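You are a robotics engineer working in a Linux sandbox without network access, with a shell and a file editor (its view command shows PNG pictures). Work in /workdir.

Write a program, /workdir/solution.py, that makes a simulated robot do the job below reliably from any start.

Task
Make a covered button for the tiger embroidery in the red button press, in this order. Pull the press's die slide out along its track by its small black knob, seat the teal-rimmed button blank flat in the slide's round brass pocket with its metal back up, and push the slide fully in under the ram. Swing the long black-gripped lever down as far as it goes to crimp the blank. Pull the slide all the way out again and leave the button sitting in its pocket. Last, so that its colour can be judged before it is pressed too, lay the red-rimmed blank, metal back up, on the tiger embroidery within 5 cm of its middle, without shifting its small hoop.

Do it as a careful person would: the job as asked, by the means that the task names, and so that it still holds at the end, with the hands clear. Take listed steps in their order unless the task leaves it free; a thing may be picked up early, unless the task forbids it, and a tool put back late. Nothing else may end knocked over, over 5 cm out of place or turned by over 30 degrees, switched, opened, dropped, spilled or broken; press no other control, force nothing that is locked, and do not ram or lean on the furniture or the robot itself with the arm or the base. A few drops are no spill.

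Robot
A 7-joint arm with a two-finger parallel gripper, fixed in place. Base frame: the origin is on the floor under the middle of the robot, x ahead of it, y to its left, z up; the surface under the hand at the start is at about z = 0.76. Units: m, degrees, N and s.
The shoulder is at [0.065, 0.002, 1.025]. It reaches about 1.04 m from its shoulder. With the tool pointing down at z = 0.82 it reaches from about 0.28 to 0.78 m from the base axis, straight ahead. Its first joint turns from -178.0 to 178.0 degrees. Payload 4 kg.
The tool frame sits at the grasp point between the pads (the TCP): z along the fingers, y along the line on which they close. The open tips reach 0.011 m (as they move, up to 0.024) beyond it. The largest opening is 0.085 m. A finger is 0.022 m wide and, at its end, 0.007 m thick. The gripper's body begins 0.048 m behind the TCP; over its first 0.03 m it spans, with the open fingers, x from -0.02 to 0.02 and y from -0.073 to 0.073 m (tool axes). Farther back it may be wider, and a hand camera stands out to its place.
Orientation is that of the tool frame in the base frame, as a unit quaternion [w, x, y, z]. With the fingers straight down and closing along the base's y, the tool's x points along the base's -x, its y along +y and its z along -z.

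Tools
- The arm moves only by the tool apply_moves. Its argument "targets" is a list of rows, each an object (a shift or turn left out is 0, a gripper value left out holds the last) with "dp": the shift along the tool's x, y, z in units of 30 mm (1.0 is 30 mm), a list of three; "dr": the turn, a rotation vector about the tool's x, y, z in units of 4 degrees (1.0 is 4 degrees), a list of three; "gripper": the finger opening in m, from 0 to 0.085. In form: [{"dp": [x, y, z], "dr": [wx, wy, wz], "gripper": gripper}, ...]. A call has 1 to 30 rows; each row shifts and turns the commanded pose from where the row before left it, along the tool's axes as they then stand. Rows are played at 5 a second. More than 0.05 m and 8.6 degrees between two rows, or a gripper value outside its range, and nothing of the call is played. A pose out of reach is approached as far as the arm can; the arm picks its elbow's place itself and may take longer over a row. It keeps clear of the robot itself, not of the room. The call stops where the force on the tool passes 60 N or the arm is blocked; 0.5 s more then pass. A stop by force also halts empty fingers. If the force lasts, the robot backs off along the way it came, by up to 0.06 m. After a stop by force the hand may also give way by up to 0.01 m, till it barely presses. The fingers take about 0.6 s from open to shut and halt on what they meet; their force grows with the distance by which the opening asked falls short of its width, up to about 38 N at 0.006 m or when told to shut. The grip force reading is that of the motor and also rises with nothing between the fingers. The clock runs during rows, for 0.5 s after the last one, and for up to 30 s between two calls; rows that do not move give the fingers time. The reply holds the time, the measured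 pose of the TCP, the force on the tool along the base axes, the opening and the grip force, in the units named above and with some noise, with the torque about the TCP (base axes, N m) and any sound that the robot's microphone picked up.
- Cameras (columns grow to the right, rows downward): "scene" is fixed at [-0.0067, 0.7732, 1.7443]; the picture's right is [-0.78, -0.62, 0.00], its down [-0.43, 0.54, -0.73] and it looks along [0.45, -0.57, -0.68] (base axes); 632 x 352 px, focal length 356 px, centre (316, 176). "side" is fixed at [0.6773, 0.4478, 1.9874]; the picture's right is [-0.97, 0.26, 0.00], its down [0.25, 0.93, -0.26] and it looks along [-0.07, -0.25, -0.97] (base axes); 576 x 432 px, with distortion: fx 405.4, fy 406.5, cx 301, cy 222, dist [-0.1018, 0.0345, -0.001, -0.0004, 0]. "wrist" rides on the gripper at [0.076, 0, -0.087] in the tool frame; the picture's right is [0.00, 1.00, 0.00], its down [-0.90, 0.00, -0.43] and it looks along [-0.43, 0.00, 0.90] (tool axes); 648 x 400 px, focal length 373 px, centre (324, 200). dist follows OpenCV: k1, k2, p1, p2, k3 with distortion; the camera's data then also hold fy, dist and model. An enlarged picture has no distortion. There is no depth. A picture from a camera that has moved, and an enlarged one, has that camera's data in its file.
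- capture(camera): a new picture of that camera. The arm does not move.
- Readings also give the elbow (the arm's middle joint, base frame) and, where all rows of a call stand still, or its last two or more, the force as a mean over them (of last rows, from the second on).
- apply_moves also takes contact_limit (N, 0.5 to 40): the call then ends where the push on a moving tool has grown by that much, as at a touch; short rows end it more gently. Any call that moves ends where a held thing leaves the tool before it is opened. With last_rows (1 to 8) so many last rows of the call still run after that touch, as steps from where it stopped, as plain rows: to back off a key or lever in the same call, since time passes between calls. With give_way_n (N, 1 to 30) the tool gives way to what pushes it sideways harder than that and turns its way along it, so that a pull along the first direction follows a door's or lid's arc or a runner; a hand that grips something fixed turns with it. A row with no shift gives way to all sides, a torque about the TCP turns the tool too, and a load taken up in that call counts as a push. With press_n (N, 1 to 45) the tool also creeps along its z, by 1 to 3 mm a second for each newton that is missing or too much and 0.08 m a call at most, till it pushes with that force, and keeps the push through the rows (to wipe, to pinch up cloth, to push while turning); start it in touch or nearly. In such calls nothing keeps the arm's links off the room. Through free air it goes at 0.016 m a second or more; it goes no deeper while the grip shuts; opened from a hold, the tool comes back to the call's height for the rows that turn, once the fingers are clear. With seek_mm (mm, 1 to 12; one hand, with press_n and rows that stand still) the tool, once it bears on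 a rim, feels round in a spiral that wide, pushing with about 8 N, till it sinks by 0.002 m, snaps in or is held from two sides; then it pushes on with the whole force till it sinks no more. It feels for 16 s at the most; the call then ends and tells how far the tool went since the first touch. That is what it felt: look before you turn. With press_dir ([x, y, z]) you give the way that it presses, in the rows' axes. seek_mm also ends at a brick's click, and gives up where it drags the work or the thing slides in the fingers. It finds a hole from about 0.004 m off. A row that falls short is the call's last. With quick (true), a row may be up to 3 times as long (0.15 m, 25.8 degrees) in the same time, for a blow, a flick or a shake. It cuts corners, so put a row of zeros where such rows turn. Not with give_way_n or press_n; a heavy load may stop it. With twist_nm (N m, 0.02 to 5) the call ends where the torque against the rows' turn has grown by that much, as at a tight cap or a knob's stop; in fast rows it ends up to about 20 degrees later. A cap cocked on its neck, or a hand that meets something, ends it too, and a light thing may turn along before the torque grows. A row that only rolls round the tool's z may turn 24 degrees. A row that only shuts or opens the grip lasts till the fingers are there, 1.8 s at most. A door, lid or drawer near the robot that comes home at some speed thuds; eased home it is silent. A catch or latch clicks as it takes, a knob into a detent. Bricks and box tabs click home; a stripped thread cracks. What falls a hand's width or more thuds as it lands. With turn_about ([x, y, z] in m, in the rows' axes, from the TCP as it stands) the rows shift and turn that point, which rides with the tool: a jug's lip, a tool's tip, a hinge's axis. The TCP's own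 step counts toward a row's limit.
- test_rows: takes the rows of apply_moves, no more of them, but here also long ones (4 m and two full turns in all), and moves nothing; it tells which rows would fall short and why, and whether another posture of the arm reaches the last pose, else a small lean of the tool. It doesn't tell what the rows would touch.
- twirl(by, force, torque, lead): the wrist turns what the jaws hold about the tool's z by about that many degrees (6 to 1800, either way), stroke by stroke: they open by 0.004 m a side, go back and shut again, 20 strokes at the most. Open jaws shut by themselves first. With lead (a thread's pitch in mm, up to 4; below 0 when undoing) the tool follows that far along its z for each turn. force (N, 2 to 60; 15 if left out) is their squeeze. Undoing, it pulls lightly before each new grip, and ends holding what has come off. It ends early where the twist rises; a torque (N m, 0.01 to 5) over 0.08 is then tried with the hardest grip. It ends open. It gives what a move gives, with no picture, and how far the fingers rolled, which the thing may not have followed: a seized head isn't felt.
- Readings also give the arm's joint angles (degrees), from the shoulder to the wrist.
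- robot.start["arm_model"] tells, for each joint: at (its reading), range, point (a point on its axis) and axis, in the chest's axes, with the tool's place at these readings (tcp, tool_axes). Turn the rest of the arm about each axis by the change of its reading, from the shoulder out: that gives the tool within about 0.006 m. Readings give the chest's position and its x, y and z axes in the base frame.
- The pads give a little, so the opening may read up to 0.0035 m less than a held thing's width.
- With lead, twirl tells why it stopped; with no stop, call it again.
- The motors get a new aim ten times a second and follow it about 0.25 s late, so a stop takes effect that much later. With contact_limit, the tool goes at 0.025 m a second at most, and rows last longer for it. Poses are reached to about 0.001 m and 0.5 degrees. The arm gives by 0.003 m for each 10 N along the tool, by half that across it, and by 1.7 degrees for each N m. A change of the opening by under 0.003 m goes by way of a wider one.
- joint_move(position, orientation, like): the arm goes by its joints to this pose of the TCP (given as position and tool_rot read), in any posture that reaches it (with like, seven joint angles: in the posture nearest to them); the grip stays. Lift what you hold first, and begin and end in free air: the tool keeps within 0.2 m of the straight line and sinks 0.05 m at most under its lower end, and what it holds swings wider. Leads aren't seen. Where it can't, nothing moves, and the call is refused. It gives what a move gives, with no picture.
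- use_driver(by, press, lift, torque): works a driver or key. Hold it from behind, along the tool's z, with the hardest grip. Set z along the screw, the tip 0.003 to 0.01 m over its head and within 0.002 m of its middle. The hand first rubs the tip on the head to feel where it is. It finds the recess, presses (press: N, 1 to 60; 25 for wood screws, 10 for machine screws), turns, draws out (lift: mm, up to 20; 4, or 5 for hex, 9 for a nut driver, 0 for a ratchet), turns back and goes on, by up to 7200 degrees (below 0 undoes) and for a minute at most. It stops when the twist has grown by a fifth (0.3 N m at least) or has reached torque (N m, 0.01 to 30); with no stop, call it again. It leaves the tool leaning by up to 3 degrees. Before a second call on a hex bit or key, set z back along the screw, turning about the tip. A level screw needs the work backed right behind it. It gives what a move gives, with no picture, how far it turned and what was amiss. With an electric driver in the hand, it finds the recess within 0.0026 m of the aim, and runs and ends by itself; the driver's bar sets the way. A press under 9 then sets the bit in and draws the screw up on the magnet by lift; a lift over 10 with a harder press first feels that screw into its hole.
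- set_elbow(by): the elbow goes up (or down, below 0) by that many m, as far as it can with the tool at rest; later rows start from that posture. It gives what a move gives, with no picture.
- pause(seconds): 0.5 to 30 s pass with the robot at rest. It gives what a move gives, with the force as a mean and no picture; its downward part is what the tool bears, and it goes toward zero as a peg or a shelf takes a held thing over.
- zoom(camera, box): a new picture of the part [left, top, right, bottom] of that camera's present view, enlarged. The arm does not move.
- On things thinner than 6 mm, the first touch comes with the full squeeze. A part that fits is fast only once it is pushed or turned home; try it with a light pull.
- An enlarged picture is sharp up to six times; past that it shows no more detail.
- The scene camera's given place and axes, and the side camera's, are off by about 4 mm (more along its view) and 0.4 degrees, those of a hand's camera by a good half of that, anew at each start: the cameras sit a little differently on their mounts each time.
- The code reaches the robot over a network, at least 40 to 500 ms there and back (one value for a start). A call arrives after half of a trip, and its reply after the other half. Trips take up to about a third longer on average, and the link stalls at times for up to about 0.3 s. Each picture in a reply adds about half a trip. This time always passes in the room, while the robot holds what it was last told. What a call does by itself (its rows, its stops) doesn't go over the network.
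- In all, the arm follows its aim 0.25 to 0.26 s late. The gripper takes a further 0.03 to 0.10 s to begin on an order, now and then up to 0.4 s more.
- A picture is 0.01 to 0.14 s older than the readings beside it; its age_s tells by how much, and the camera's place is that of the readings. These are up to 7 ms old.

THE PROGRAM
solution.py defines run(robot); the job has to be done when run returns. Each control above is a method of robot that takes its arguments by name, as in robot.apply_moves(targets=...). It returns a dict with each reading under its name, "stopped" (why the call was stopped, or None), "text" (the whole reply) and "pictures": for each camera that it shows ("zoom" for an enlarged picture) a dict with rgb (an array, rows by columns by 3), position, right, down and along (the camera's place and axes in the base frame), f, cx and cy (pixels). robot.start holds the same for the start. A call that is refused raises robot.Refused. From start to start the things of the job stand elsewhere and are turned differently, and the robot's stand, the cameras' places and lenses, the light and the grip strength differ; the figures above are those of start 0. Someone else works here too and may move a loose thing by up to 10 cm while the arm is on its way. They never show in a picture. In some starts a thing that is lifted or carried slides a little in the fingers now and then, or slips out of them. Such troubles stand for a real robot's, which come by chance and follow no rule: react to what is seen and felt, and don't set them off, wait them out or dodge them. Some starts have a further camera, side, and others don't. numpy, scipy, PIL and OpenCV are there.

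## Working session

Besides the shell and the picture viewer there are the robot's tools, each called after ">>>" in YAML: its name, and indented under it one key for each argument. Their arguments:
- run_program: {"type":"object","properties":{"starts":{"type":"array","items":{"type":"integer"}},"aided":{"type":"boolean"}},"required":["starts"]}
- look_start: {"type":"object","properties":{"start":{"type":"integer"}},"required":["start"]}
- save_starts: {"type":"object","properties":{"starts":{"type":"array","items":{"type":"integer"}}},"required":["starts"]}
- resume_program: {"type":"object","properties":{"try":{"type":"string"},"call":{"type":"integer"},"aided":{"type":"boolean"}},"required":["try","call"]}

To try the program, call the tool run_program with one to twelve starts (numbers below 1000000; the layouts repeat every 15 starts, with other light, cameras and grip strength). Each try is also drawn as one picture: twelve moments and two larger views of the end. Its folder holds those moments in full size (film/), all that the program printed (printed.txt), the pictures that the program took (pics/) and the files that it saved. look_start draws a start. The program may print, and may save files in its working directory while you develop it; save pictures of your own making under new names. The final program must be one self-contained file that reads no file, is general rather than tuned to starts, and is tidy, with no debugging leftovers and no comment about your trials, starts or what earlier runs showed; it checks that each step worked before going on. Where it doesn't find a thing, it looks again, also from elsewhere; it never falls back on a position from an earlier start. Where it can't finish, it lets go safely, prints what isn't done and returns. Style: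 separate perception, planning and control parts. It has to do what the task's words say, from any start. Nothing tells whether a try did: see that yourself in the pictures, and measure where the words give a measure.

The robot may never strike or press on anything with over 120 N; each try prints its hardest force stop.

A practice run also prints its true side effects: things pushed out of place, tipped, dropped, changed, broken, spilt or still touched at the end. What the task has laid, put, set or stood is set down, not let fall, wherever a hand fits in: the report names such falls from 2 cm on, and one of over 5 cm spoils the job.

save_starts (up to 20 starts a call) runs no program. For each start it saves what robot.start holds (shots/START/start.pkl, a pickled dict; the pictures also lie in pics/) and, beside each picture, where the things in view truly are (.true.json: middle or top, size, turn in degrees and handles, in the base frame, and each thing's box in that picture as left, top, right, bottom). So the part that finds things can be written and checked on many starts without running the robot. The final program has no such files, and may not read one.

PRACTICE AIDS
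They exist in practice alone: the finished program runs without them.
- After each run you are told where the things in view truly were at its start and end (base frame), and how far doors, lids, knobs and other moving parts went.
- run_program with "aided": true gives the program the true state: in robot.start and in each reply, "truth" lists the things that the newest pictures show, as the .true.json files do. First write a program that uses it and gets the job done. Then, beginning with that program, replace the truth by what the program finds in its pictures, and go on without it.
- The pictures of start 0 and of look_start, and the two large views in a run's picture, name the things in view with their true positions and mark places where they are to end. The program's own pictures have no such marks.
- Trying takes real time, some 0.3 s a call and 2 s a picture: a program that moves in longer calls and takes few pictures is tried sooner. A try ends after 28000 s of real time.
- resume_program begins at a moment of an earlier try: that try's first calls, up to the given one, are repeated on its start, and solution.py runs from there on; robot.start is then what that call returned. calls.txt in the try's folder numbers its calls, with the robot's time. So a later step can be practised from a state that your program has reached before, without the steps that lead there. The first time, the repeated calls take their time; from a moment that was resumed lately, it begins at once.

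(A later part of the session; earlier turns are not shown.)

```bash
cd /workdir; cat build.py; cat src/a_head* src/b_* src/c_*
```

```text
import sys,glob
s=''.join(open(f).read() for f in sorted(glob.glob('/workdir/src/[a-z]_*.py')))
for f in sys.argv[1:]: s+=open('/workdir/dev/'+f+'.py').read()
open('/workdir/solution.py','w').write(s); compile(s,'solution.py','exec'); print(len(s.splitlines()),'lines')
"""Make a covered button in the button press, then lay a second blank on the tiger embroidery.

Parts: geometry and the shapes of the things, perception (pictures in, places out),
planning (places in, poses and postures out), control (the robot's calls), and the job.
Lengths are in metres, angles in degrees, and places in the base frame unless said otherwise.
"""
from collections import namedtuple
from contextlib import suppress
from functools import partial

import cv2
import numpy as np
from scipy import ndimage
from scipy.optimize import least_squares
from scipy.spatial.transform import Rotation

# ======================================================================================
# Geometry
# ======================================================================================

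UP = np.array([0.0, 0.0, 1.0])
Pose = namedtuple("Pose", "p R")


class JobError(Exception):
    """A step could not be done."""


def turn(axis, degrees):
    return Rotation.from_euler(axis, degrees, degrees=True).as_matrix()


def turn_between(first, second):
    """The rotation vector, in degrees and in the first frame's axes, that leads to the second."""
    return Rotation.from_matrix(first.T @ second).as_rotvec(degrees=True)


def wrap(degrees):
    return (degrees + 180.0) % 360.0 - 180.0


def azimuth(p):
    return float(np.degrees(np.arctan2(p[1], p[0])))


def level(degrees):
    """The horizontal unit vector with this azimuth."""
    return turn("z", degrees)[:, 0]


def tool_axes(heading, tilt):
    """Fingers down, leaning by tilt towards heading and closing across it; the camera trails behind."""
    return turn("z", heading) @ turn("y", -tilt) @ np.diag([-1.0, 1.0, -1.0])


def heading_of(R):
    return wrap(azimuth(R[:, 1]) - 90.0)


def shifted(pose, by):
    return Pose(pose.p + by, pose.R)


def backed_off(pose, distance):
    return shifted(pose, -distance * pose.R[:, 2])


def at_height(pose, z):
    return Pose(np.array([pose.p[0], pose.p[1], z]), pose.R)


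def subdivide(start, poses, step, turn_step):
    """The poses along straight lines from start through the given ones, in limited steps."""
    out = []
    for goal in poses:
        spin = turn_between(start.R, goal.R)
        count = max(1, int(np.ceil(max(np.linalg.norm(goal.p - start.p) / step,
                                       np.linalg.norm(spin) / turn_step) - 1e-9)))
        for part in np.arange(1, count + 1) / count:
            out.append(Pose(start.p + part * (goal.p - start.p),
                            start.R @ Rotation.from_rotvec(part * spin, degrees=True).as_matrix()))
        start = goal
    return out


def grid(centre, half, step):
    """A level square of points; its rows follow x and its columns y."""
    ticks = np.arange(-round(half / step), round(half / step) + 1) * step
    return centre + np.stack([*np.meshgrid(ticks, ticks, indexing="ij"), np.zeros((len(ticks),) * 2)], -1)


def apart(first, second):
    """The horizontal distance between two places."""
    return float(np.linalg.norm((first - second)[:2]))


# ======================================================================================
# The shapes of the things
# ======================================================================================

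TABLE_Z = 0.76

BLANK_RADIUS = 0.01435
BACK_RADIUS = 0.01033       # the blank's metal back
BACK_HEIGHT = 0.009
HOOP_RADIUS = 0.052
HOOP_HEIGHT = 0.012

# The embroidery, from the middle of its hoop. Loose threads lie all over it, except on the tiger's tail.
FLOWER_RADIUS = 0.028
TAIL_RADIUS = 0.020
TAIL_ANGLE = 86.0           # from the pink flower

# The press, in its own frame.
BOLTS = np.array([[x, y, 0.0155] for x in (-0.120, 0.0692) for y in (-0.045, 0.045)])
SLIDE_FRONT, SLIDE_BACK, SLIDE_TOP = -0.0522, 0.025, 0.023
SLIDE_TRAVEL = 0.080
KNOB = np.array([-0.040, 0.0, 0.038])
KNOB_WIDTH = 0.016
POCKET_FLOOR, POCKET_RIM = 0.025, 0.031
LEVER_PIVOT = np.array([0.022, -0.034, 0.125])
LEVER_REST = -2.7           # its lean from upright, towards the front
LEVER_GRIP = 0.168          # from the pivot to where it is held
LEVER_WIDTH = 0.0235
LEVER_TOP = 0.31

# The hand, in the tool frame.
FINGER_CORNER = np.array([0.011, 0.0, 0.0233])      # the fingertips' trailing corner round a blank
CAMERA_PLACE = np.array([0.076, 0.0, -0.087])
CAMERA_PITCH = 25.5
HAND_BOXES = [((-0.013, 0.013), (0.021, 0.030), (0.020, 0.005)),        # one half of it, half open
              ((-0.013, 0.013), (0.021, 0.040), (0.005, -0.015)),
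              ((-0.020, 0.020), (0.021, 0.060), (-0.020, -0.045)),
              ((-0.035, 0.035), (0.030, 0.075), (-0.050, -0.090)),
              ((0.050, 0.100), (0.010, 0.050), (-0.070, -0.090))]
WRIST_BOXES = [((-0.050, 0.050), (0.010, 0.050), (-0.130, -0.330))]


def floor_under(place, hoop=None):
    """The point below a place on the table, or on the embroidery if the hoop is there."""
    in_hoop = hoop is not None and apart(place, hoop) < HOOP_RADIUS
    return np.array([place[0], place[1], TABLE_Z + HOOP_HEIGHT * in_hoop])


class Press(namedtuple("Press", "origin heading")):
    """The press's frame: the origin is on the table under the ram, and x runs in along the track."""

    def at(self, local):
        return self.origin + np.asarray(local) @ turn("z", self.heading).T

    def pocket(self, travel):
        """The middle of the pocket's floor, with the slide this far out."""
        return self.at([-travel, 0.0, POCKET_FLOOR])

    def covers(self, place):
        """Whether a place is on the press's plate, or right beside it."""
        x, y, _ = (place - self.origin) @ turn("z", self.heading)
        return -0.15 < x < 0.09 and abs(y) < 0.07

    def from_lever(self, place):
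        return apart(place, self.at(LEVER_PIVOT * [1, 0, 1]))


class Blank(namedtuple("Blank", "back normal")):
    """A blank, by the middle of its metal back and the way that faces."""

    @property
    def foot(self):
        return self.back - BACK_HEIGHT * self.normal

    @property
    def tilt(self):
        return float(np.degrees(np.arccos(np.clip(self.normal[2], -1.0, 1.0))))

    @property
    def askew(self):
        """Whether it leans on something or lies upturned."""
        return self.tilt > 20.0

    def held_by(self, tool):
        """The same blank in a tool's frame."""
        return Blank(tool.R.T @ (self.back - tool.p), tool.R.T @ self.normal)

    def carried_to(self, tool):
        """The inverse of held_by."""
        return Blank(tool.p + tool.R @ self.back, tool.R @ self.normal)


# ======================================================================================
# Perception
# ======================================================================================

MOUNT_SPREAD = np.array([0.002, 0.002, 0.003, 0.25, 0.25, 0.25])


class Camera(namedtuple("Camera", "position axes f centre")):
    """A pinhole camera; the columns of axes are its right, down and along."""

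    def depth(self, points):
        return (points - self.position) @ self.axes[:, 2]

    def project(self, points):
        local = (points - self.position) @ self.axes
        return self.centre + self.f * local[..., :2] / np.maximum(local[..., 2:], 1e-6)

    def hit(self, pixels, point, normal=UP):
        """Where the rays of pixels meet a plane."""
        flat = (pixels - self.centre) / self.f
        rays = np.concatenate([flat, np.ones_like(flat[..., :1])], -1) @ self.axes.T
        return self.position + rays * ((point - self.position) @ normal / (rays @ normal))[..., None]

    def remounted(self, mount):
        """The camera shifted by mount[:3] and turned by mount[3:], in its own axes."""
        return self._replace(position=self.position + self.axes @ mount[:3],
                             axes=self.axes @ Rotation.from_rotvec(mount[3:], degrees=True).as_matrix())


class View:
    """A picture with its camera. Tints are log ratios of colours, which light and shade hardly change."""

    def __init__(self, picture, mount):
        axes = Rotation.from_matrix(np.array([picture["right"], picture["down"], picture["along"]]).T)
        self.stated = Camera(np.array(picture["position"]), axes.as_matrix(), picture["f"],
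                             np.array([picture["cx"], picture["cy"]]) - 0.5)
        self.camera = self.stated.remounted(mount)
        self.rgb = picture["rgb"].astype(np.float32)
        self.size = np.array(self.rgb.shape[1::-1])
        self.light = np.log(self.rgb.mean(2) + 8.0)
        r, g, b = np.moveaxis(np.log(self.rgb + 8.0), 2, 0)
        self.tint = {"teal": g - r, "yellow": g - b, "brown": r - b, "red": r - g - np.maximum(g - b, 0.0)}

    def shows(self, points):
        pixels = self.camera.project(points)
        return ((pixels >= 0) & (pixels <= self.size - 1)).all(-1)

    def sample(self, image, points):
        """An image of this view, read where a table of points appears."""
        return read(image, self.camera.project(points))

    def plane(self, z, step):
        """A grid on a level plane that spans about what the picture shows."""
        middle = self.camera.hit(self.size / 2, z * UP)
        return grid(middle, 0.55 * self.size[0] * self.camera.depth(middle) / self.camera.f, step)


def read(image, pixels):
    u, v = np.moveaxis(np.clip(pixels, -1e4, 1e4).astype(np.float32), -1, 0)
    return cv2.remap(image, u, v, cv2.INTER_LINEAR, borderMode=cv2.BORDER_REPLICATE)


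def mean_over(mask):
    return (mask / mask.sum()).astype(np.float32)


def ring_excess(image, step, ring, other, sectors):
    """By how much a ring round each pixel exceeds another ring, sector by sector, the least first."""
    x, y, _ = np.moveaxis(grid(np.zeros(3), np.max([ring, other]), step), 2, 0)
    radius, sector = np.hypot(x, y), np.floor(np.arctan2(y, x) / (2 * np.pi) * sectors) % sectors
    excess = []
    for number in range(sectors):
        first, second = (mean_over((sector == number) & (radius >= low) & (radius <= high))
                         for low, high in (ring, other))
        excess.append(cv2.filter2D(image, -1, first - second))
    return np.sort(excess, 0)


def peaks(scores, points, least):
    """The points at the local maxima above a score, the best first."""
    top = (scores == ndimage.maximum_filter(scores, 15)) & (scores > least)
    return list(points[top][np.argsort(-scores[top])])


def plate_pattern(heading, step):
    """Weights that favour a red plate with rails and a slide on it, and nothing red around."""
    points = grid(np.zeros(3), 0.16, step) @ turn("z", heading)
    x, y = points[..., 0], np.abs(points[..., 1])
    plate = (x > -0.135) & (x < 0.030) & (y < 0.055)
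    rails = plate & (x > -0.127) & (np.abs(y - 0.031) < 0.0035)
    slide = plate & (x > SLIDE_FRONT) & (y < 0.0275)
    border = (x > -0.150) & (x < 0.030) & (y < 0.070) & ~plate
    return mean_over(plate & ~rails & ~slide) - (mean_over(rails) + mean_over(slide) + mean_over(border)) / 3


def match_press(view, near, reach, headings, step):
    """The press whose plate fits the picture best, or None if none fits."""
    points = grid(np.array([near[0], near[1], TABLE_Z + BOLTS[0, 2]]), reach + 0.16, step)
    red = np.clip(2 * view.sample(view.tint["red"], points) - 0.2, 0, 1) * view.shows(points)
    best, press = 0.5, None
    for heading in headings:
        pattern = plate_pattern(heading, step)
        scores = cv2.matchTemplate(red.astype(np.float32), pattern, cv2.TM_CCORR)
        row, column = np.add(np.unravel_index(scores.argmax(), scores.shape), len(pattern) // 2)
        if scores.max() > best:
            best, press = scores.max(), Press(np.array([*points[row, column, :2], TABLE_Z]), float(heading))
    return press


def spot_press(view):
    """The press, roughly, in a picture from high up; or None."""
    red = cv2.morphologyEx((view.tint["red"] > 0.35).astype(np.uint8), cv2.MORPH_CLOSE, np.ones((5, 5)))
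    count, _, stats, middles = cv2.connectedComponentsWithStats(red)
    if count < 2:
        return None
    near = view.camera.hit(middles[1 + stats[1:, cv2.CC_STAT_AREA].argmax()], TABLE_Z * UP)
    return match_press(view, near, 0.14, np.arange(-180, 180, 3), 0.003)


def find_bolts(view, press, reach):
    """(camera, bolt's number, pixel) for each bolt head that shows within reach of its place."""
    step = 0.0005
    radius = np.linalg.norm(grid(np.zeros(3), 0.007, step), axis=2)
    head, collar = radius < 0.003, (radius > 0.005) & (radius < 0.007)
    found = []
    for number, bolt in enumerate(press.at(BOLTS)):
        points = grid(bolt, 0.007 + reach, step)
        red = np.maximum(view.sample(view.tint["red"], points), 0)
        scores = cv2.matchTemplate(red, mean_over(collar) - mean_over(head), cv2.TM_CCORR)
        row, column = np.unravel_index(scores.argmax(), scores.shape)
        window = np.s_[row:row + len(radius), column:column + len(radius)]
        red, points = red[window], points[window]
        plate, metal = np.median(red[collar]), np.median(red[head])
        if (view.shows(points).all() and plate - metal > 0.3
                and np.percentile(red[collar], 25) > (plate + metal) / 2):
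            weights = np.clip(((plate - red) / (plate - metal) - 0.3) / 0.4, 0, 1) * (radius < 0.0053)
            found.append((view.stated, number, view.camera.project(np.tensordot(mean_over(weights), points))))
    return found


def fit_press(press, sightings):
    """The press, and the error of the camera's mount, that explain all sightings of the bolts."""
    def unpack(x):
        return Press(x[:3], x[3]), x[4:] * MOUNT_SPREAD

    def misfit(x):
        guess, mount = unpack(x)
        bolts = guess.at(BOLTS)
        errors = [(camera.remounted(mount).project(bolts[number]) - pixel) / 0.4
                  for camera, number, pixel in sightings]
        return np.concatenate([*errors, x[4:], [(x[2] - TABLE_Z) / 0.0003]])

    return unpack(least_squares(misfit, np.r_[press.origin, press.heading, np.zeros(6)], loss="soft_l1",
                                f_scale=2.0, x_scale=[0.001] * 3 + [1.0] * 7).x)


def slide_travel(view, press):
    """How far the slide is out, from its ends against the red plate; None if they don't show."""
    x, lanes = np.arange(-0.145, 0.04, 0.0002), np.r_[-21:-14, 15:22] / 1000.0
    points = press.at(np.stack(np.broadcast_arrays(x[:, None], lanes, SLIDE_TOP), -1))
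    red = np.median(np.clip(view.sample(view.tint["red"], points), 0.1, 0.6), 1)
    rise = 30 * ndimage.gaussian_filter1d(red, 6, order=1) * view.shows(points).all(1)
    travels = np.arange(-0.005, SLIDE_TRAVEL + 0.005, 0.0001)
    front, back = -np.interp(SLIDE_FRONT - travels, x, rise), np.interp(SLIDE_BACK - travels, x, rise)
    rough = travels[(front + back).argmax()]
    edge = (back if rough > SLIDE_TRAVEL / 2 else front) * (np.abs(travels - rough) < 0.005)
    return float(travels[edge.argmax()]) if edge.max() > 0.3 else None


def spot_hoop(view):
    """The middle of the small hoop's cloth, from its wooden ring; or None."""
    step, ring = 0.002, HOOP_RADIUS + np.array([-0.002, 0.002])
    points = view.plane(TABLE_Z + HOOP_HEIGHT, step)
    brown = view.sample(view.tint["brown"], points)
    inner, outer = (ring_excess(brown, step, ring, ring + gap, 12)[2:6].mean(0) for gap in (-0.007, 0.008))
    found = peaks(np.minimum(inner, outer) * view.shows(points), points, 0.08)
    return found[0] if found else None


def spot_tail(view, hoop):
    """The place of the tiger's tail in a hoop, going by the pink flower; the hoop's middle if that is hidden."""
    angles = np.arange(0.0, 360.0, 2.0)
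    around = np.array([level(angle) for angle in angles])
    points = hoop + (FLOWER_RADIUS + np.linspace(-0.003, 0.003, 7))[:, None, None] * around
    pink = ndimage.uniform_filter1d(view.sample(view.tint["red"], points).mean(0), 11, mode="wrap")
    if pink.max() < np.median(pink) + 0.2:
        return hoop
    return hoop + TAIL_RADIUS * level(angles[pink.argmax()] + TAIL_ANGLE)


def spot_blanks(view, colour):
    """Places on the table that may hold a blank of this colour: small dark rings, the likeliest first."""
    step, rim, around, inside = 0.0015, (0.011, 0.014), (0.017, 0.021), (0.003, 0.008)
    points = view.plane(TABLE_Z + BACK_HEIGHT, step)
    dark = -view.sample(view.light, points)
    ring = np.minimum(ring_excess(dark, step, rim, around, 8)[:4].mean(0),
                      2 * ring_excess(dark, step, rim, inside, 8)[:4].mean(0))
    tinted = ring_excess(view.sample(view.tint[colour], points), step, rim, around, 8)[:6].mean(0)
    return peaks(np.minimum(ring, 5 * tinted) * view.shows(points), points, 0.15)


def spot_faces(view, colour):
    """Places on the table that may hold an upturned blank: small discs of this colour, the likeliest first."""
    step = 0.0015
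    points = view.plane(TABLE_Z + BACK_HEIGHT, step)
    excess = ring_excess(view.sample(view.tint[colour], points), step, (0.003, 0.011), (0.018, 0.022), 8)
    return peaks(excess[:4].mean(0) * view.shows(points), points, 0.4)


def back_outlines(view, colour, size, dark):
    """The outlines of the metal backs, about size pixels in radius, that a coloured or dark rim encloses."""
    tint, bright = (cv2.GaussianBlur(image, (0, 0), size / 30) for image in (view.tint[colour], view.rgb.max(2)))
    rims = ((tint > 0.3) | (bright < dark)).astype(np.uint8)
    contours, tree = cv2.findContours(rims, cv2.RETR_CCOMP, cv2.CHAIN_APPROX_NONE)
    metal = view.rgb[..., 0 if colour == "teal" else 1]
    steps = np.linspace(-1, 1, 41) * max(2.5, 0.08 * size)
    for contour, links in zip(contours, tree[0] if contours else []):
        if links[3] < 0 or len(contour) < 20:
            continue
        middle, lengths, _ = cv2.fitEllipse(contour)
        points = contour[np.linspace(0, len(contour), 60, endpoint=False).astype(int), 0].astype(float)
        outward = (points - middle) / np.linalg.norm(points - middle, axis=1, keepdims=True)
        if (0.7 < max(lengths) / (2 * size) < 1.4 and cv2.contourArea(contour) > 0.7 * np.prod(lengths)
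                and np.mean(read(tint, (middle + 1.15 * (points - middle))[None]) > 0.3) > 0.3):
            profiles = read(metal, points[:, None] + steps[:, None] * outward[:, None])
            inner, outer = profiles[:, :4].mean(1, keepdims=True), profiles[:, -4:].mean(1, keepdims=True)
            share = np.clip((profiles - outer) / np.maximum(inner - outer, 1.0), 0, 1).mean(1)
            yield points + (steps[0] + share * np.ptp(steps))[:, None] * outward


def fit_back(camera, outline, near):
    """The blank whose back comes nearest to having this outline, and how badly it fits."""
    def unpack(x):
        return Blank(x[:3], Rotation.from_rotvec([*x[3:], 0.0], degrees=True).apply(UP))

    def misfit(x):
        blank = unpack(x)
        radii = np.linalg.norm(camera.hit(outline, *blank) - blank.back, axis=1)
        return np.r_[(radii - BACK_RADIUS) / 0.0002, x[3:] / 10.0]

    fit = least_squares(misfit, np.r_[camera.hit(outline.mean(0), near), 0.0, 0.0],
                        x_scale=[0.001] * 3 + [1.0] * 2, loss="soft_l1")
    return unpack(fit.x), np.percentile(np.abs(fit.fun), 70)


def find_blank(view, colour, near):
    """The blank of this colour, metal back up, in an enlarged picture round a place; or None."""
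    size = view.camera.f * BACK_RADIUS / view.camera.depth(near)
    fits = [fit_back(view.camera, outline, near)
            for dark in (24, 50, 90, 140)       # glare on the metal turns the rim beside it grey
            for outline in back_outlines(view, colour, size, dark)]
    blank, misfit = min(fits, key=lambda fit: fit[1], default=(None, np.inf))
    return blank if misfit < 2.2 and abs(blank.back[2] - near[2]) < 0.06 else None


def find_face(view, colour, floor):
    """The blank of this colour, lying upturned, in an enlarged picture round a point of the floor; or None."""
    step = 0.0005
    points = grid(floor + BACK_HEIGHT / 2 * UP, 0.035, step)
    depth = step * depth_in(view.sample(view.tint[colour], points) > 0.3)
    core = points[depth > depth.max() - 2 * step]
    if abs(depth.max() - BLANK_RADIUS) > 0.0022 or np.ptp(core, axis=0).max() > 0.012:
        return None
    return Blank(core.mean(0) - BACK_HEIGHT / 2 * UP, -UP)


def at_level(view, blank, z):
    """The blank moved along its line of sight to a known height of its back."""
    return blank._replace(back=view.camera.hit(view.camera.project(blank.back), z * UP))


def grounded(view, blank, hoop, margin):
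    """The blank put on the table or the embroidery, unless it shows higher than that by more than a margin."""
    z = floor_under(blank.back, hoop)[2] + BACK_HEIGHT + 0.006 * blank.askew
    if blank.back[2] > z + margin:
        return blank
    return at_level(view, blank, z)._replace(normal=blank.normal if blank.askew else UP)


def is_crimped(view, blank):
    """Whether a level blank's rim is smooth; a loose one is pleated, so its brightness ripples."""
    angles = np.linspace(0, 2 * np.pi, 120, endpoint=False)
    around = np.stack([np.cos(angles), np.sin(angles), 0 * angles], -1)
    light = view.sample(view.light, blank.back + np.linspace(0.0115, 0.0128, 5)[:, None, None] * around)
    return np.linalg.norm(np.fft.rfft(light.mean(0))[5:20]) / len(angles) < 0.028


def table_tints(view, place):
    """The table's colour around a thing."""
    points = grid(place, 0.04, 0.004)
    return {name: np.median(view.sample(view.tint[name], points)) for name in ("teal", "yellow")}


def bare_table(view, tints, place):
    """The mask of a picture's smooth parts that have the table's colour.

    Enclosed patches belong to the things that enclose them, except the one that a place lies in.
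    """
    stain = np.hypot(*(cv2.GaussianBlur(view.tint[name], (0, 0), 1.0) - tint for name, tint in tints.items()))
    edges = ndimage.gaussian_gradient_magnitude(view.light, 1.0)
    plain = (stain < 0.13) & (edges < 0.04) & (view.light > np.log(50.0))
    patches, count = ndimage.label(plain)
    columns, rows = np.clip(view.camera.project(grid(place, 0.024, 0.002)), 0, view.size - 1).astype(int).T
    votes = np.bincount(patches[rows, columns].ravel(), minlength=count + 2)[1:]
    return ~ndimage.binary_fill_holes(~plain) | (patches == 1 + votes.argmax())


def depth_in(mask):
    """How many pixels each pixel lies inside a mask; below 0 outside."""
    return (ndimage.distance_transform_edt(mask) - ndimage.distance_transform_edt(~mask)).astype(np.float32)


class FreeSpace:
    """The room round a blank. A point is in free air if some picture shows the bare table behind it."""

    def __init__(self, view, blank, overviews):
        tints = table_tints(view, blank.foot)
        pixels = np.stack(np.meshgrid(*map(np.arange, view.size)), -1)
        own = np.linalg.norm(view.camera.hit(pixels, blank.back) - blank.back, axis=2) < BLANK_RADIUS + 0.003
        self.maps = [(view, depth_in(~(bare_table(view, tints, blank.foot) | own)))]
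        self.maps += [(far, depth_in(~bare_table(far, tints, blank.foot)) + 4.0) for far in overviews]

    def intrusion(self, points):
        """How deep each point may lie in something; below 0, how far it is clear."""
        return np.min([np.where(view.shows(points),
                                view.sample(depths, points[None])[0] * view.camera.depth(points) / view.camera.f,
                                np.inf) for view, depths in self.maps], 0)
```

```bash
cd /workdir; cat src/d_* src/e_* src/f_*
```

```text
# ======================================================================================
# Planning
# ======================================================================================

AMPLE_ROOM = 12.0           # to the joints' ends
CROSSING_HEIGHT = 0.17      # of the tool over the table: above the clutter
HOVER = 0.045               # over a place where a blank is taken or laid
RIGHTING_TILT = 24.0        # of the hand, as it takes a blank that is askew
MOST_TILT = 35.0            # beyond that its camera comes too near the table
WIDE_OPEN, LEVER_OPEN, HALF_OPEN, RIM_OPEN = 0.085, 0.060, 0.040, 0.034
Route = namedtuple("Route", "cost posture way")
Berth = namedtuple("Berth", "foot heading tilt")    # where a blank is to be laid, and the hand's least lean there


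class Kinematics:
    """The arm's joints: where a posture puts the tool, and which postures can follow a path."""

    def __init__(self, start):
        model = start["arm_model"]
        chest, axes = np.array(start["chest position"]), np.array(start["chest axes"]).T
        self.zero = np.array(model["at"], float)
        self.low, self.high = np.array(model["range"], float).T
        self.points = np.array(model["point"]) @ axes.T + chest
        self.axes = np.array(model["axis"]) @ axes.T
        self.axes /= np.linalg.norm(self.axes, axis=1, keepdims=True)
        self.crosses = [np.cross(np.eye(3), axis) for axis in self.axes]
        self.tool = Pose(axes @ model["tcp"] + chest,
                         Rotation.from_matrix(axes @ np.array(model["tool_axes"]).T).as_matrix())
        self.upright, points, _ = self.forward(np.zeros(7))
        self.shoulder = np.array([*points[0][:2], points[1][2]])
        self.upper_arm, self.forearm, self.hand = np.diff([*points[[1, 3, 5], 2], self.upright.p[2]])

    def forward(self, joints):
        """The tool's pose, and a point and the axis of every joint."""
        R, shift, points, axes = np.eye(3), np.zeros(3), [], []
        for point, axis, cross, angle in zip(self.points, self.axes, self.crosses,
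                                             np.radians(joints - self.zero)):
            points.append(R @ point + shift)
            axes.append(R @ axis)
            R = R @ (np.eye(3) + np.sin(angle) * cross + (1 - np.cos(angle)) * cross @ cross)
            shift = points[-1] - R @ point
        return Pose(R @ self.tool.p + shift, R @ self.tool.R), np.array(points), np.array(axes)

    def solve(self, pose, joints):
        """The posture for a pose that needs the least motion from the given one, or None."""
        for _ in range(20):
            now, points, axes = self.forward(joints)
            error = np.r_[pose.p - now.p, 0.3 * Rotation.from_matrix(pose.R @ now.R.T).as_rotvec()]
            if np.linalg.norm(error) < 5e-4:
                return joints
            jacobian = np.vstack([np.cross(axes, now.p - points).T, 0.3 * axes.T])
            change = np.degrees(jacobian.T @ np.linalg.solve(jacobian @ jacobian.T + 1e-4 * np.eye(6), error))
            joints = joints + change * min(1.0, 15.0 / np.abs(change).max())
        return None

    def postures(self, pose):
        """Postures for a pose, with the elbow swung more or less to either side."""
        reach = pose.p - self.hand * pose.R[:, 2] - self.shoulder
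        length = np.linalg.norm(reach)
        along = (self.upper_arm ** 2 - self.forearm ** 2 + length ** 2) / (2 * length)
        if not abs(along) < self.upper_arm:
            return
        line = reach / length
        side = np.cross(UP, line) / np.linalg.norm(np.cross(UP, line))
        for swing in np.radians(np.arange(-60, 61, 10)):
            upper = along * line + np.sqrt(self.upper_arm ** 2 - along ** 2) * (
                np.cos(swing) * np.cross(line, side) + np.sin(swing) * side)
            q1 = azimuth(upper)
            q2 = np.degrees(np.arccos(np.clip(upper[2] / self.upper_arm, -1, 1)))
            R = turn("z", q1) @ turn("y", q2)
            lower = R.T @ (reach - upper) / self.forearm
            q3, q4 = -azimuth(lower), np.degrees(np.arccos(np.clip(lower[2], -1, 1)))
            R = (R @ turn("z", -q3) @ turn("y", q4)).T @ pose.R @ self.upright.R.T
            q5, q6 = -azimuth(R[:, 2]), np.degrees(np.arccos(np.clip(R[2, 2], -1, 1)))
            q7 = -azimuth([-R[2, 0], R[2, 1]])
            joints = self.solve(pose, np.array([q1, q2, q3, q4, q5, q6, q7]))
            if joints is not None and self.room(joints) > 0:
                yield joints

    def room(self, joints):
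        """Degrees left to the joints' ends, to a straight elbow or wrist and to an elbow below the shoulder."""
        return min((joints - self.low).min(), (self.high - joints).min(),
                   0.8 * (joints[3] - 10.0), joints[5], 95.0 - abs(joints[1]))

    def follow(self, joints, path):
        """The least room on the way along a path (below 0 where it fails), and the last posture."""
        least = np.inf
        for pose in subdivide(self.forward(joints)[0], path, 0.05, 10.0):
            joints = self.solve(pose, joints)
            if joints is None or self.room(joints) < 0:
                return -1.0, None
            least = min(least, self.room(joints))
        return least, joints


def safe_height(press, p):
    """The least height for the tool to cross at a place; over the lever if that may be near."""
    near_lever = press is None or press.from_lever(p) < 0.11
    return TABLE_Z + (LEVER_TOP + 0.08 if near_lever else CROSSING_HEIGHT)


def crossings(start, goal, press):
    """Ways from one pose to another at a safe height: turning the short way, and the long way."""
    parts = np.linspace(0.0, 1.0, 9)
    places = start.p + parts[:, None] * (goal.p - start.p)
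    radii = np.hypot(places[:, 0], places[:, 1])
    places[:, :2] *= np.maximum(1.0, 0.95 * np.interp(parts, [0, 1], radii[[0, -1]]) / (radii + 1e-6))[:, None]
    height = max(safe_height(press, place) for place in places)
    places[:, 2] = np.interp(parts, [0, 1], np.maximum(places[[0, -1], 2], height))
    short = wrap(heading_of(goal.R) - heading_of(start.R))
    lean = turn_between(start.R, turn("z", -short) @ goal.R)
    for spin in (short, short - np.copysign(360.0, short)):
        yield [Pose(place, turn("z", part * spin) @ start.R
                    @ Rotation.from_rotvec(part * lean, degrees=True).as_matrix())
               for part, place in zip(parts, places)] + [goal]


def way_out(tool, press):
    """The way from wherever the tool stands to free air, in front of the press if that is near."""
    back = backed_off(tool, 0.05)
    way = [back, at_height(back, max(back.p[2], TABLE_Z + CROSSING_HEIGHT))]
    if press and press.from_lever(back.p) < 0.13:
        way.append(at_height(before_press(press, tool.R), way[-1].p[2]))
    return way


def best_crossing(kinematics, joints, legs, press):
    """(room, way): the better way from a posture to the first of some legs, judged with all of them.

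    A leg is a list of poses that are followed in straight lines; a crossing leads to each leg.
    """
    best = (-1.0, None)
    for way in crossings(kinematics.forward(joints)[0], legs[0][0], press):
        room, last = kinematics.follow(joints, way + legs[0][1:])
        if room > 0 and legs[1:]:
            room = min(room, best_crossing(kinematics, last, legs[1:], press)[0])
        if room > best[0]:
            best = (room, way)
        if room >= AMPLE_ROOM:
            break
    return best


def staging_pose(pose):
    """A place high up and near the robot, where the arm is free to change its posture."""
    return Pose(0.45 * level(azimuth(pose.p)) + (TABLE_Z + 0.34) * UP, tool_axes(heading_of(pose.R), 0.0))


def routes(kinematics, joints, legs, press, barred):
    """The routes to the first leg: a direct one, and if that is tight, those by way of a posture not barred."""
    def tightness(room):
        return 2.0 * max(0.0, 1.0 - room / AMPLE_ROOM)

    room, way = best_crossing(kinematics, joints, legs, press)
    if way:
        yield Route(tightness(room), None, way)
    if room < AMPLE_ROOM / 2 and all(any(True for _ in kinematics.postures(leg[-1])) for leg in legs):
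        for posture in kinematics.postures(staging_pose(legs[0][0])):
            if any(np.abs(posture - other).max() < 30.0 for other in barred):
                continue
            room, way = best_crossing(kinematics, posture, legs, press)
            if way:
                effort = np.abs(posture - joints).max() / 1000.0 + abs(posture[2]) / 500.0
                yield Route(1.0 + effort + tightness(room), posture, way)


def choose_route(kinematics, joints, options, press, barred):
    """(route, legs) for the cheapest of the options, which are pairs of a cost and legs; or None."""
    best, best_cost = None, np.inf
    for cost, legs in sorted(options, key=lambda option: option[0]):
        if cost >= best_cost:
            break
        for route in routes(kinematics, joints, legs, press, barred):
            if cost + route.cost < best_cost:
                best, best_cost = (route, legs), cost + route.cost
    return best


def in_order(legs):
    """Options for single legs, of which the earlier are liked better."""
    return [(0.2 * number, [leg]) for number, leg in enumerate(legs)]


def look_pose(target, heading, tilt, distance):
    """The tool's pose that has the target in the middle of the hand's picture."""
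    R = tool_axes(heading, tilt)
    return Pose(target - distance * R @ turn("y", -CAMERA_PITCH)[:, 2] - R @ CAMERA_PLACE, R)


def views_from_above(target, distance):
    """Poses that look at a place from above, or as nearly so as the arm may manage; the best first."""
    return [look_pose(target, azimuth(target) + spin, tilt, distance)
            for tilt, spins in ((-CAMERA_PITCH, (180, 130, -130)), (-10, (180, 90, -90)), (15, (40, -40)))
            for spin in spins]


def views_from_sides(press, target):
    """Poses that look at a place aslant from several sides, and so under whatever overhangs it."""
    poses = [look_pose(target, azimuth(target) + spin, 5, 0.42) for spin in (20, -60, 90, 180)]
    return [pose for pose in poses if pose.p[2] > safe_height(press, pose.p)]


def survey_poses(first_side):
    """Poses that show the whole table: from high up, and then piece by piece from nearer."""
    for bearing in (60, 20, -20, -60, -100):
        yield look_pose(0.56 * level(first_side * bearing) + TABLE_Z * UP, first_side * bearing + 180, -33.5, 0.68)
    for radius, tilt, sweep in ((0.36, -CAMERA_PITCH, first_side), (0.70, -45.0, -first_side)):
        for bearing in sweep * np.arange(-105, 106, 30):
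            yield look_pose(radius * level(bearing) + TABLE_Z * UP, bearing + 180, tilt, 0.48)


def press_views(press):
    """Three lists of poses to choose from: over the press's front, from its side, and from low down."""
    side = 1 if wrap(press.heading - azimuth(press.origin)) > 0 else -1
    return [[look_pose(press.at([-0.025, 0.0, 0.02]), press.heading + side * spin, tilt, distance)
             for spin, tilt in choices]
            for distance, choices in ((0.30, ((40, 15), (35, 25), (30, 32), (-40, 15), (-30, 32))),
                                      (0.27, ((0, 36), (10, 36), (-10, 36))),
                                      (0.31, ((0, 8), (0, 14), (0, 20), (0, 26), (15, 20))))]


def slide_views(press):
    """Poses that show the slide at any travel."""
    return [look_pose(press.at([-0.055, 0.0, SLIDE_TOP]), press.heading + spin, tilt, 0.25)
            for tilt in (10, 18, 26) for spin in (0, 10, -10)]


def blank_views(press, place):
    """Poses that show a blank and what is round it."""
    if press.covers(place):
        return slide_views(press)
    return views_from_above(place, 0.35 if press.from_lever(place) > 0.18 else 0.52)


def before_press(press, R):
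    """The pose from which the hand goes down to the slide."""
    return Pose(press.at([-0.16, 0.0, 0.18]), R)


def knob_pose(press, travel):
    R = tool_axes(press.heading, 30.0)
    return Pose(press.at(KNOB - [travel, 0.0, 0.0]) - 0.017 * R[:, 2], R)


def lever_pose(press, angle, side):
    """The hold on the lever's grip, swung by an angle.

    On the way the hand rolls round the lever to one side, so that a finger comes to lie on top of it:
    friction alone would not pass the crimping force on.
    """
    lever = turn("z", press.heading) @ turn("y", -(angle + LEVER_REST))[:, 2]
    roll = Rotation.from_rotvec(side * np.interp(angle, [40, 75], [0, 65]) * lever, degrees=True)
    R = roll.as_matrix() @ tool_axes(press.heading, 55.0 + angle / 9.0)
    return Pose(press.at(LEVER_PIVOT) + LEVER_GRIP * lever - 0.008 * R[:, 2], R)


def lever_leg(press, side):
    """From in front of the lever to its grip, and down with it."""
    near = backed_off(lever_pose(press, 0, side), 0.10)
    return [shifted(near, -0.07 * level(press.heading)), near,
            *(lever_pose(press, angle, side) for angle in range(0, 100, 5))]


def lever_angle(press, tool):
    """The lever's angle, from the pose of the tool that holds it."""
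    arm = (tool.p + 0.008 * tool.R[:, 2] - press.at(LEVER_PIVOT)) @ turn("z", press.heading)
    return float(np.degrees(np.arctan2(-arm[0], arm[2]))) - LEVER_REST


def corners_at(place, R):
    """The tool's pose that has the fingertips' lowest corners to either side of a place."""
    return Pose(place - R @ FINGER_CORNER, R)


def grasp_pose(foot, heading, tilt):
    """The fingertips round a blank: their lowest corners just clear of what it lies on, and behind its middle.

    Anything but the table may be cloth or thread, and gets more clearance so that it is not pinched.
    """
    clearance, behind = (0.0008, 0.0065) if foot[2] < TABLE_Z + 0.003 else (0.0028, 0.0040)
    return corners_at(foot + clearance * UP - behind * level(heading), tool_axes(heading, tilt))


def berth_at(kinematics, foot, heading):
    """The berth at a place, with the least lean at which the arm reaches it with room to spare."""
    for tilt in range(5, 40, 5):
        hover = shifted(grasp_pose(foot, heading, tilt), HOVER * UP)
        if any(kinematics.room(posture) >= AMPLE_ROOM for posture in kinematics.postures(hover)):
            break
    return Berth(foot, heading, tilt)


def laying_pose(held, berth):
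    """The tool's pose that lays a held blank at a berth, as flat as may be and with nothing lower than that."""
    tilt = np.degrees(np.arctan2(-held.normal[0], -held.normal[2]))
    R = tool_axes(berth.heading, np.clip(tilt, berth.tilt, MOST_TILT))
    overhang = max((R @ (held.foot - FINGER_CORNER))[2], BLANK_RADIUS * np.hypot(*(R @ held.normal)[:2]))
    return Pose(berth.foot - R @ held.foot + overhang * UP, R)


def points_in(boxes, pose):
    """Points spread over boxes in the tool frame and over their mirror images, with the tool at a pose."""
    half = np.vstack([np.stack(np.meshgrid(*(np.linspace(*span, 3) for span in box)), -1).reshape(-1, 3)
                      for box in boxes])
    return pose.p + np.vstack([half, half * [1, -1, 1]]) @ pose.R.T


def crowding(free_space, points):
    """How many of some points may lie in something; the low ones count most."""
    weights = np.interp(points[:, 2] - TABLE_Z, [0.008, 0.02, 0.10], [5.0, 1.0, 0.1])
    return float(weights @ np.interp(free_space.intrusion(points), [-0.004, 0.012], [0.0, 1.0]) ** 2)


def grasp_leg(foot, heading, tilt, overhung=False):
    """The way down to a blank; on a slant if something overhangs it."""
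    grasp = grasp_pose(foot, heading, tilt)
    return [shifted(grasp, HOVER * (UP - overhung * level(heading))), grasp]


def grasp_options(free_space, foot, normal, tilt, tool, tried, overhung=False):
    """Options to pick a blank up; untried ones with room, little turning and a square hold cost least."""
    for heading in range(-180, 180, 5):
        leg = grasp_leg(foot, heading, tilt, overhung)
        cost = (crowding(free_space, points_in(HAND_BOXES, leg[-1]))
                + 0.003 * abs(wrap(heading - heading_of(tool.R))) + 10.0 * abs(normal @ leg[-1].R[:, 1]))
        repeats = sum(max(0.0, 1.0 - abs(wrap(heading - failed)) / 20.0) for failed in tried)
        yield cost + repeats * (3.0 + cost), [leg]


def righting_options(free_space, blank, tool, tilt):
    """Options to lower a blank, just picked up with a tilt, on to a bare place nearby.

    An upturned one is stood on its edge: being tapered, it topples from there on to its face.
    """
    tilt -= 87.0 * (blank.tilt > 90)
    for site in grid(floor_under(blank.back), 0.10, 0.05).reshape(-1, 3):
        cost = crowding(free_space, grid(site, 0.04, 0.01).reshape(-1, 3)) + 2.0 * apart(site, blank.back)
        for spin in range(-180, 180, 30):
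            low = corners_at(site, tool_axes(heading_of(tool.R) + spin, tilt))
            hand = points_in(HAND_BOXES + WRIST_BOXES, shifted(low, 0.015 * UP))
            yield cost + crowding(free_space, hand) + 0.003 * abs(spin), [[shifted(low, HOVER * UP), low]]


def grasps_for(blank, heading, tilt, pocket):
    """The fingers' opening, and the grasps to try in turn. At the pocket the fingertips rest on its rim."""
    if apart(blank.back, pocket) < 0.012:
        place = np.array([*blank.back[:2], TABLE_Z + POCKET_RIM - 0.0012]) - 0.0035 * level(heading)
        return RIM_OPEN, [corners_at(place, tool_axes(heading, tilt))]
    grasp = grasp_pose(blank.foot, heading, tilt)
    return HALF_OPEN, [grasp, shifted(grasp, -0.003 * level(heading))]


def pocket_leg(press, held, berth):
    laying = laying_pose(held, berth)
    return [before_press(press, laying.R), shifted(laying, HOVER * UP), laying]


def hoop_berths(kinematics, hoop):
    """Berths for several headings, each as far out as the tiger's tail may turn out to be."""
    return [berth_at(kinematics, hoop + TAIL_RADIUS * level(heading), heading)
            for heading in azimuth(hoop) + np.array([30, -30, 50, -50])]


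def hoop_leg(held, berth):
    """From a pose that shows the whole hoop down to a berth in it."""
    laying = laying_pose(held, berth)
    return [shifted(laying, 0.12 * UP - 0.05 * level(berth.heading)), laying]
```

```bash
cd /workdir; cat src/g_*; sed -n 1,200p src/h_*
```

```text
# ======================================================================================
# Control
# ======================================================================================


class Arm:
    """Moves the tool along poses, and keeps the newest readings."""

    def __init__(self, robot):
        self.robot = robot
        self.readings = robot.start
        self.kinematics = Kinematics(robot.start)

    def call(self, control, **arguments):
        try:
            self.readings = {**self.readings, **getattr(self.robot, control)(**arguments)}
        except self.robot.Refused as refusal:
            raise JobError(f"{control} was refused ({refusal})") from None
        return self.readings

    @property
    def pose(self):
        w, x, y, z = self.readings["tool_rot"]
        return Pose(np.array(self.readings["position"]), Rotation.from_quat([x, y, z, w]).as_matrix())

    @property
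    def force(self):
        return np.array(self.readings["ft_force"])

    def grips(self):
        return self.readings["opening"] > 0.004 and self.readings["finger_force"] > 5.0

    def holds(self, width):
        return self.grips() and abs(self.readings["opening"] - width) < 0.004

    def play(self, poses, step, start=None, **limits):
        """Go through the poses in steps; returns why the tool stopped early, or None."""
        last, rows = start or self.pose, []
        for pose in subdivide(last, poses, step, 7.0):
            rows.append({"dp": (last.R.T @ (pose.p - last.p) / 0.03).tolist(),
                         "dr": (turn_between(last.R, pose.R) / 4.0).tolist()})
            last = pose
        for first in range(0, len(rows), 30):
            if self.call("apply_moves", targets=rows[first:first + 30], **limits)["stopped"]:
                return self.readings["stopped"]
        return None

    def move(self, poses, step=0.03, **options):
        """A move that is to meet nothing."""
        why = self.play(poses, step, **options)
        if why:
            raise JobError(f"the arm was stopped ({why})")

    def feel(self, pose, newtons, step=0.002):
        """A slow move that ends at a touch; tells whether it did."""
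        return self.play([pose], step, contact_limit=newtons) is not None

    def settle(self, pose):
        """Take out what is left of the error at a pose."""
        for _ in range(3):
            if np.linalg.norm(pose.p - self.pose.p) < 0.0007:
                break
            self.move([shifted(self.pose, 0.55 * (pose.p - self.pose.p))])
        if np.linalg.norm(pose.p - self.pose.p) > 0.004:
            raise JobError("the arm fell short of a pose")

    def open_to(self, opening):
        self.call("apply_moves", targets=[{"gripper": opening}])

    def shut_on(self, width):
        """Shut the fingers, slowly at about the width of what is between them; tells whether they hold that."""
        rows = [{"gripper": opening} for opening in (width + 0.0013, width - 0.0027, 0.0)]
        if self.call("apply_moves", targets=rows)["stopped"]:
            raise JobError(f"the fingers were stopped ({self.readings['stopped']})")
        return self.holds(width)

    def reach(self, options, press):
        """Go to the start of the best option's legs; returns them, or None if there is no way to any."""
        options, barred = list(options), []
        while len(barred) < 4:
            choice = choose_route(self.kinematics, np.array(self.readings["joint angles"]), options, press, barred)
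            if choice is None:
                break
            route, legs = choice
            if route.posture is None or self.change_posture(route.posture, press):
                self.move(route.way, 0.04)
                return legs
            barred.append(route.posture)
        return None

    def change_posture(self, posture, press):
        """Go to free air and from there by the joints; tells whether the robot found a way."""
        self.move(next(crossings(self.pose, Pose(staging_pose(self.pose).p, self.pose.R), press)), 0.04)
        goal = self.kinematics.forward(posture)[0]
        x, y, z, w = Rotation.from_matrix(goal.R).as_quat()
        try:
            self.call("joint_move", position=goal.p.tolist(), orientation=[w, x, y, z], like=posture.tolist())
        except JobError:
            return False
        if self.readings["stopped"]:
            raise JobError(f"the arm was stopped ({self.readings['stopped']})")
        return True


class Eye:
    """Takes pictures with the hand's camera, and keeps what is known of the error of its mount."""

    def __init__(self, arm):
        self.arm = arm
        self.mount = np.zeros(6)
        first = View(arm.readings["pictures"]["wrist"], self.mount)
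        self.size, tool = first.size, arm.pose
        self.on_tool = first.stated._replace(position=tool.R.T @ (first.stated.position - tool.p),
                                             axes=tool.R.T @ first.stated.axes)

    def look(self):
        return View(self.arm.call("capture", camera="wrist")["pictures"]["wrist"], self.mount)

    def zoom(self, place, height):
        """An enlarged picture round a place, about this many metres high there."""
        tool = self.arm.pose
        place = tool.R.T @ (place - tool.p)
        part = np.clip(self.on_tool.f * height / max(self.on_tool.depth(place), 0.05) / self.size[1], 1 / 6, 1)
        half = part * self.size / 2
        middle = np.clip(self.on_tool.project(place), half, self.size - half)
        box = [int(edge) for edge in (*(middle - half), *(middle + half))]
        return View(self.arm.call("zoom", camera="wrist", box=box)["pictures"]["zoom"], self.mount)


# ======================================================================================
# The job
# ======================================================================================

COLOURS = ("teal", "red")
CRIMP_FORCE = 30.0          # N, at the lever's grip
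RELEASE_GAP = 0.0045        # over the embroidery: pressing on it would make the light hoop slide
MOST_SETBACKS = 8           # in one step


class Job:
    """The steps of the job, and what is known of the things."""

    def __init__(self, robot):
        self.arm = Arm(robot)
        self.eye = Eye(self.arm)
        self.setbacks = 0       # in the present step
        self.press = None
        self.sightings = []     # of the press's bolts
        self.travel = None      # of the slide
        self.places = {}        # where the press, the blanks and the hoop were last seen
        self.fresh = {}         # the blanks that the present search for them has shown
        self.overviews = []
        self.held = None        # the blank in the fingers, in the tool frame
        self.colour = None      # of that blank
        self.source = None      # the pose in which a blank was last taken from the table
        self.tried = []         # the headings of the grasps that have failed since then
        self.handled = set()    # the colours of the blanks that have been touched, and so may lie upturned

    def steps(self):
        return [("find the press", self.find_press),
                ("pull the slide out", lambda: self.move_slide(SLIDE_TRAVEL)),
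                ("seat the teal blank in the pocket", self.seat_blank),
                ("push the slide in", lambda: self.move_slide(0.0)),
                ("crimp the blank", self.crimp),
                ("pull the slide out again", self.present_button),
                ("lay the red blank on the embroidery", self.lay_blank)]

    def go(self, options, purpose):
        legs = self.arm.reach(options, self.press)
        if legs is None:
            raise JobError(f"the arm has no way to {purpose}")
        return legs[0]

    def go_to_view(self, poses):
        """Go to the first of these poses that suits the arm; after each setback, begin one further on."""
        first = self.setbacks % len(poses)
        return self.arm.reach(in_order([pose] for pose in poses[first:] + poses[:first]), self.press) is not None

    # Looking for things

    def search(self, names):
        """Look the table over until these things have been seen."""
        for pose in survey_poses(1 if azimuth(self.arm.pose.p) > 0 else -1):
            if all(name in self.places for name in names):
                return
            if self.go_to_view([pose]):
                self.note(self.eye.look())

    def note(self, view):
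        """Keep the places of the things in a picture from high up that are not known yet."""
        self.overviews = [view] + self.overviews[:5]
        if self.press is None and (press := spot_press(view)):
            self.press, self.places["press"] = press, press.origin
        if "hoop" not in self.places and (hoop := spot_hoop(view)) is not None:
            self.places["hoop"] = hoop
        for colour in COLOURS:
            if colour not in self.places and (blank := self.confirm_blank(view, colour)):
                self.places[colour], self.fresh[colour] = blank.foot, blank

    def confirm_blank(self, view, colour, hints=()):
        """The blank of this colour in the present view, if an enlarged picture bears it out."""
        hoop = self.places.get("hoop")
        for place in [*spot_blanks(view, colour)[:2], *hints]:
            close = self.eye.zoom(place, 0.08)
            if blank := find_blank(close, colour, place):
                return grounded(close, blank, hoop, 0.006 if self.press and self.press.covers(blank.back) else HOVER)
        for place in spot_faces(view, colour)[:3] if colour in self.handled else []:
            if blank := find_face(self.eye.zoom(place, 0.08), colour, floor_under(place, hoop)):
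                return blank
        return None

    def look_again(self, name):
        """Forget where a thing was, and look for it round there: from higher up, and then from the sides."""
        place = self.places.pop(name)
        for poses in [views_from_above(place, 0.52), *([pose] for pose in views_from_sides(self.press, place))]:
            if name not in self.places and self.go_to_view(poses):
                self.note(self.eye.look())

    def place_of(self, name):
        self.search([name])
        if name not in self.places:
            raise JobError(f"the {name}{' blank' * (name in COLOURS)} is not to be seen")
        return self.places[name]

    # The press

    def find_press(self):
        self.search(["press", "hoop", *COLOURS])
        self.place_of("press")
        for poses in reversed(press_views(self.press)):
            if self.go_to_view(poses):
                view = self.eye.look()
                if not self.sightings:
                    self.press = match_press(view, self.press.origin, 0.02, self.press.heading + np.arange(-6, 7),
                                             0.0015) or self.press
                self.refine_press(view)
        if len(self.sightings) < 6:
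            self.press, self.sightings = None, []
            del self.places["press"]
            raise JobError("too few of the press's bolts are to be seen")

    def refine_press(self, view):
        self.sightings += find_bolts(view, self.press, 0.005 if len(self.sightings) > 2 else 0.011)
        if len(self.sightings) > 2:
            self.press, self.eye.mount = fit_press(self.press, self.sightings)
            view.camera = view.stated.remounted(self.eye.mount)

    def look_at_slide(self):
        if not self.go_to_view(slide_views(self.press)):
            raise JobError("the arm has no way to look at the slide")
        view = self.eye.look()
        self.refine_press(view)
        self.travel = slide_travel(view, self.press)
        if self.travel is None:
            raise JobError("the slide is not to be seen")

    def move_slide(self, goal):
        """Take the slide by its knob to one end of its track."""
        arm = self.arm
        if self.travel is None:
            self.look_at_slide()
        hold = knob_pose(self.press, self.travel)
        beyond = knob_pose(self.press, goal + np.copysign(0.010, goal - SLIDE_TRAVEL / 2))
        front = before_press(self.press, hold.R)
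        self.go(in_order([[front, hold, beyond]]), "the slide's knob")
        self.travel = None
        arm.open_to(HALF_OPEN)
        arm.move([backed_off(hold, 0.03)])
        arm.move([hold], 0.005, contact_limit=8)
        arm.settle(hold)
        if not arm.shut_on(KNOB_WIDTH):
            raise JobError("the fingers missed the knob")
        at_stop = arm.feel(beyond, 8, 0.005)
        arm.open_to(HALF_OPEN)
        arm.move([backed_off(arm.pose, 0.05), front])
        self.look_at_slide()
        if not at_stop or abs(self.travel - goal) > 0.003:
            raise JobError("the slide is not at the end of its track")

    def crimp(self, force=CRIMP_FORCE):
        """Swing the lever down until it stops on the blank, press on, and lead it back up."""
        arm, press = self.arm, self.press
        legs = {side: lever_leg(press, side) for side in (1, -1)}
        leg = self.go(in_order(legs.values()), "the lever")
        side = 1 if leg is legs[1] else -1
        front, near, hold = leg[:3]
        arm.open_to(LEVER_OPEN)
        arm.move([near])
        arm.move([hold], 0.01, contact_limit=10)
        arm.settle(hold)
        if not arm.shut_on(LEVER_WIDTH):
            raise JobError("the fingers missed the lever")
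        angle, push = 0, 0.0
        for goal in (30, 55, 70, 78, 82, 84, 86, 88, *range(89, 104)):
            self.swing(angle, goal, side)
            angle, push = goal, arm.force @ turn("z", press.heading) @ turn("y", -goal)[:, 0]
            if push > force:
                break
        reached = lever_angle(press, arm.pose)
        self.swing(angle, 3, side)
        arm.open_to(LEVER_OPEN)
        arm.move([backed_off(arm.pose, 0.10), front])
        if push <= force or reached < 76:
            raise JobError("the lever did not come down to its stop")

    def swing(self, start, goal, side):
        poses = [lever_pose(self.press, angle, side) for angle in np.linspace(start, goal, 2 + abs(goal - start) // 3)]
        self.arm.move(poses[1:], start=poses[0])

    def pocket_state(self):
        """What the present view shows flat in the pocket: "blank", "button" or None."""
        seat = self.press.pocket(self.travel) + BACK_HEIGHT * UP
        view = self.eye.zoom(seat, 0.055)
        blank = find_blank(view, "teal", seat)
        if blank is None or blank.tilt > 8 or apart(at_level(view, blank, seat[2]).back, seat) > 0.0035:
            return None
        return "button" if is_crimped(view, blank) else "blank"

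    def present_button(self):
        self.move_slide(SLIDE_TRAVEL)
        state = self.pocket_state()
        if state == "blank":
            self.move_slide(0.0)
            self.crimp(1.25 * CRIMP_FORCE)
            self.move_slide(SLIDE_TRAVEL)
            state = self.pocket_state()
        if state != "button":
```

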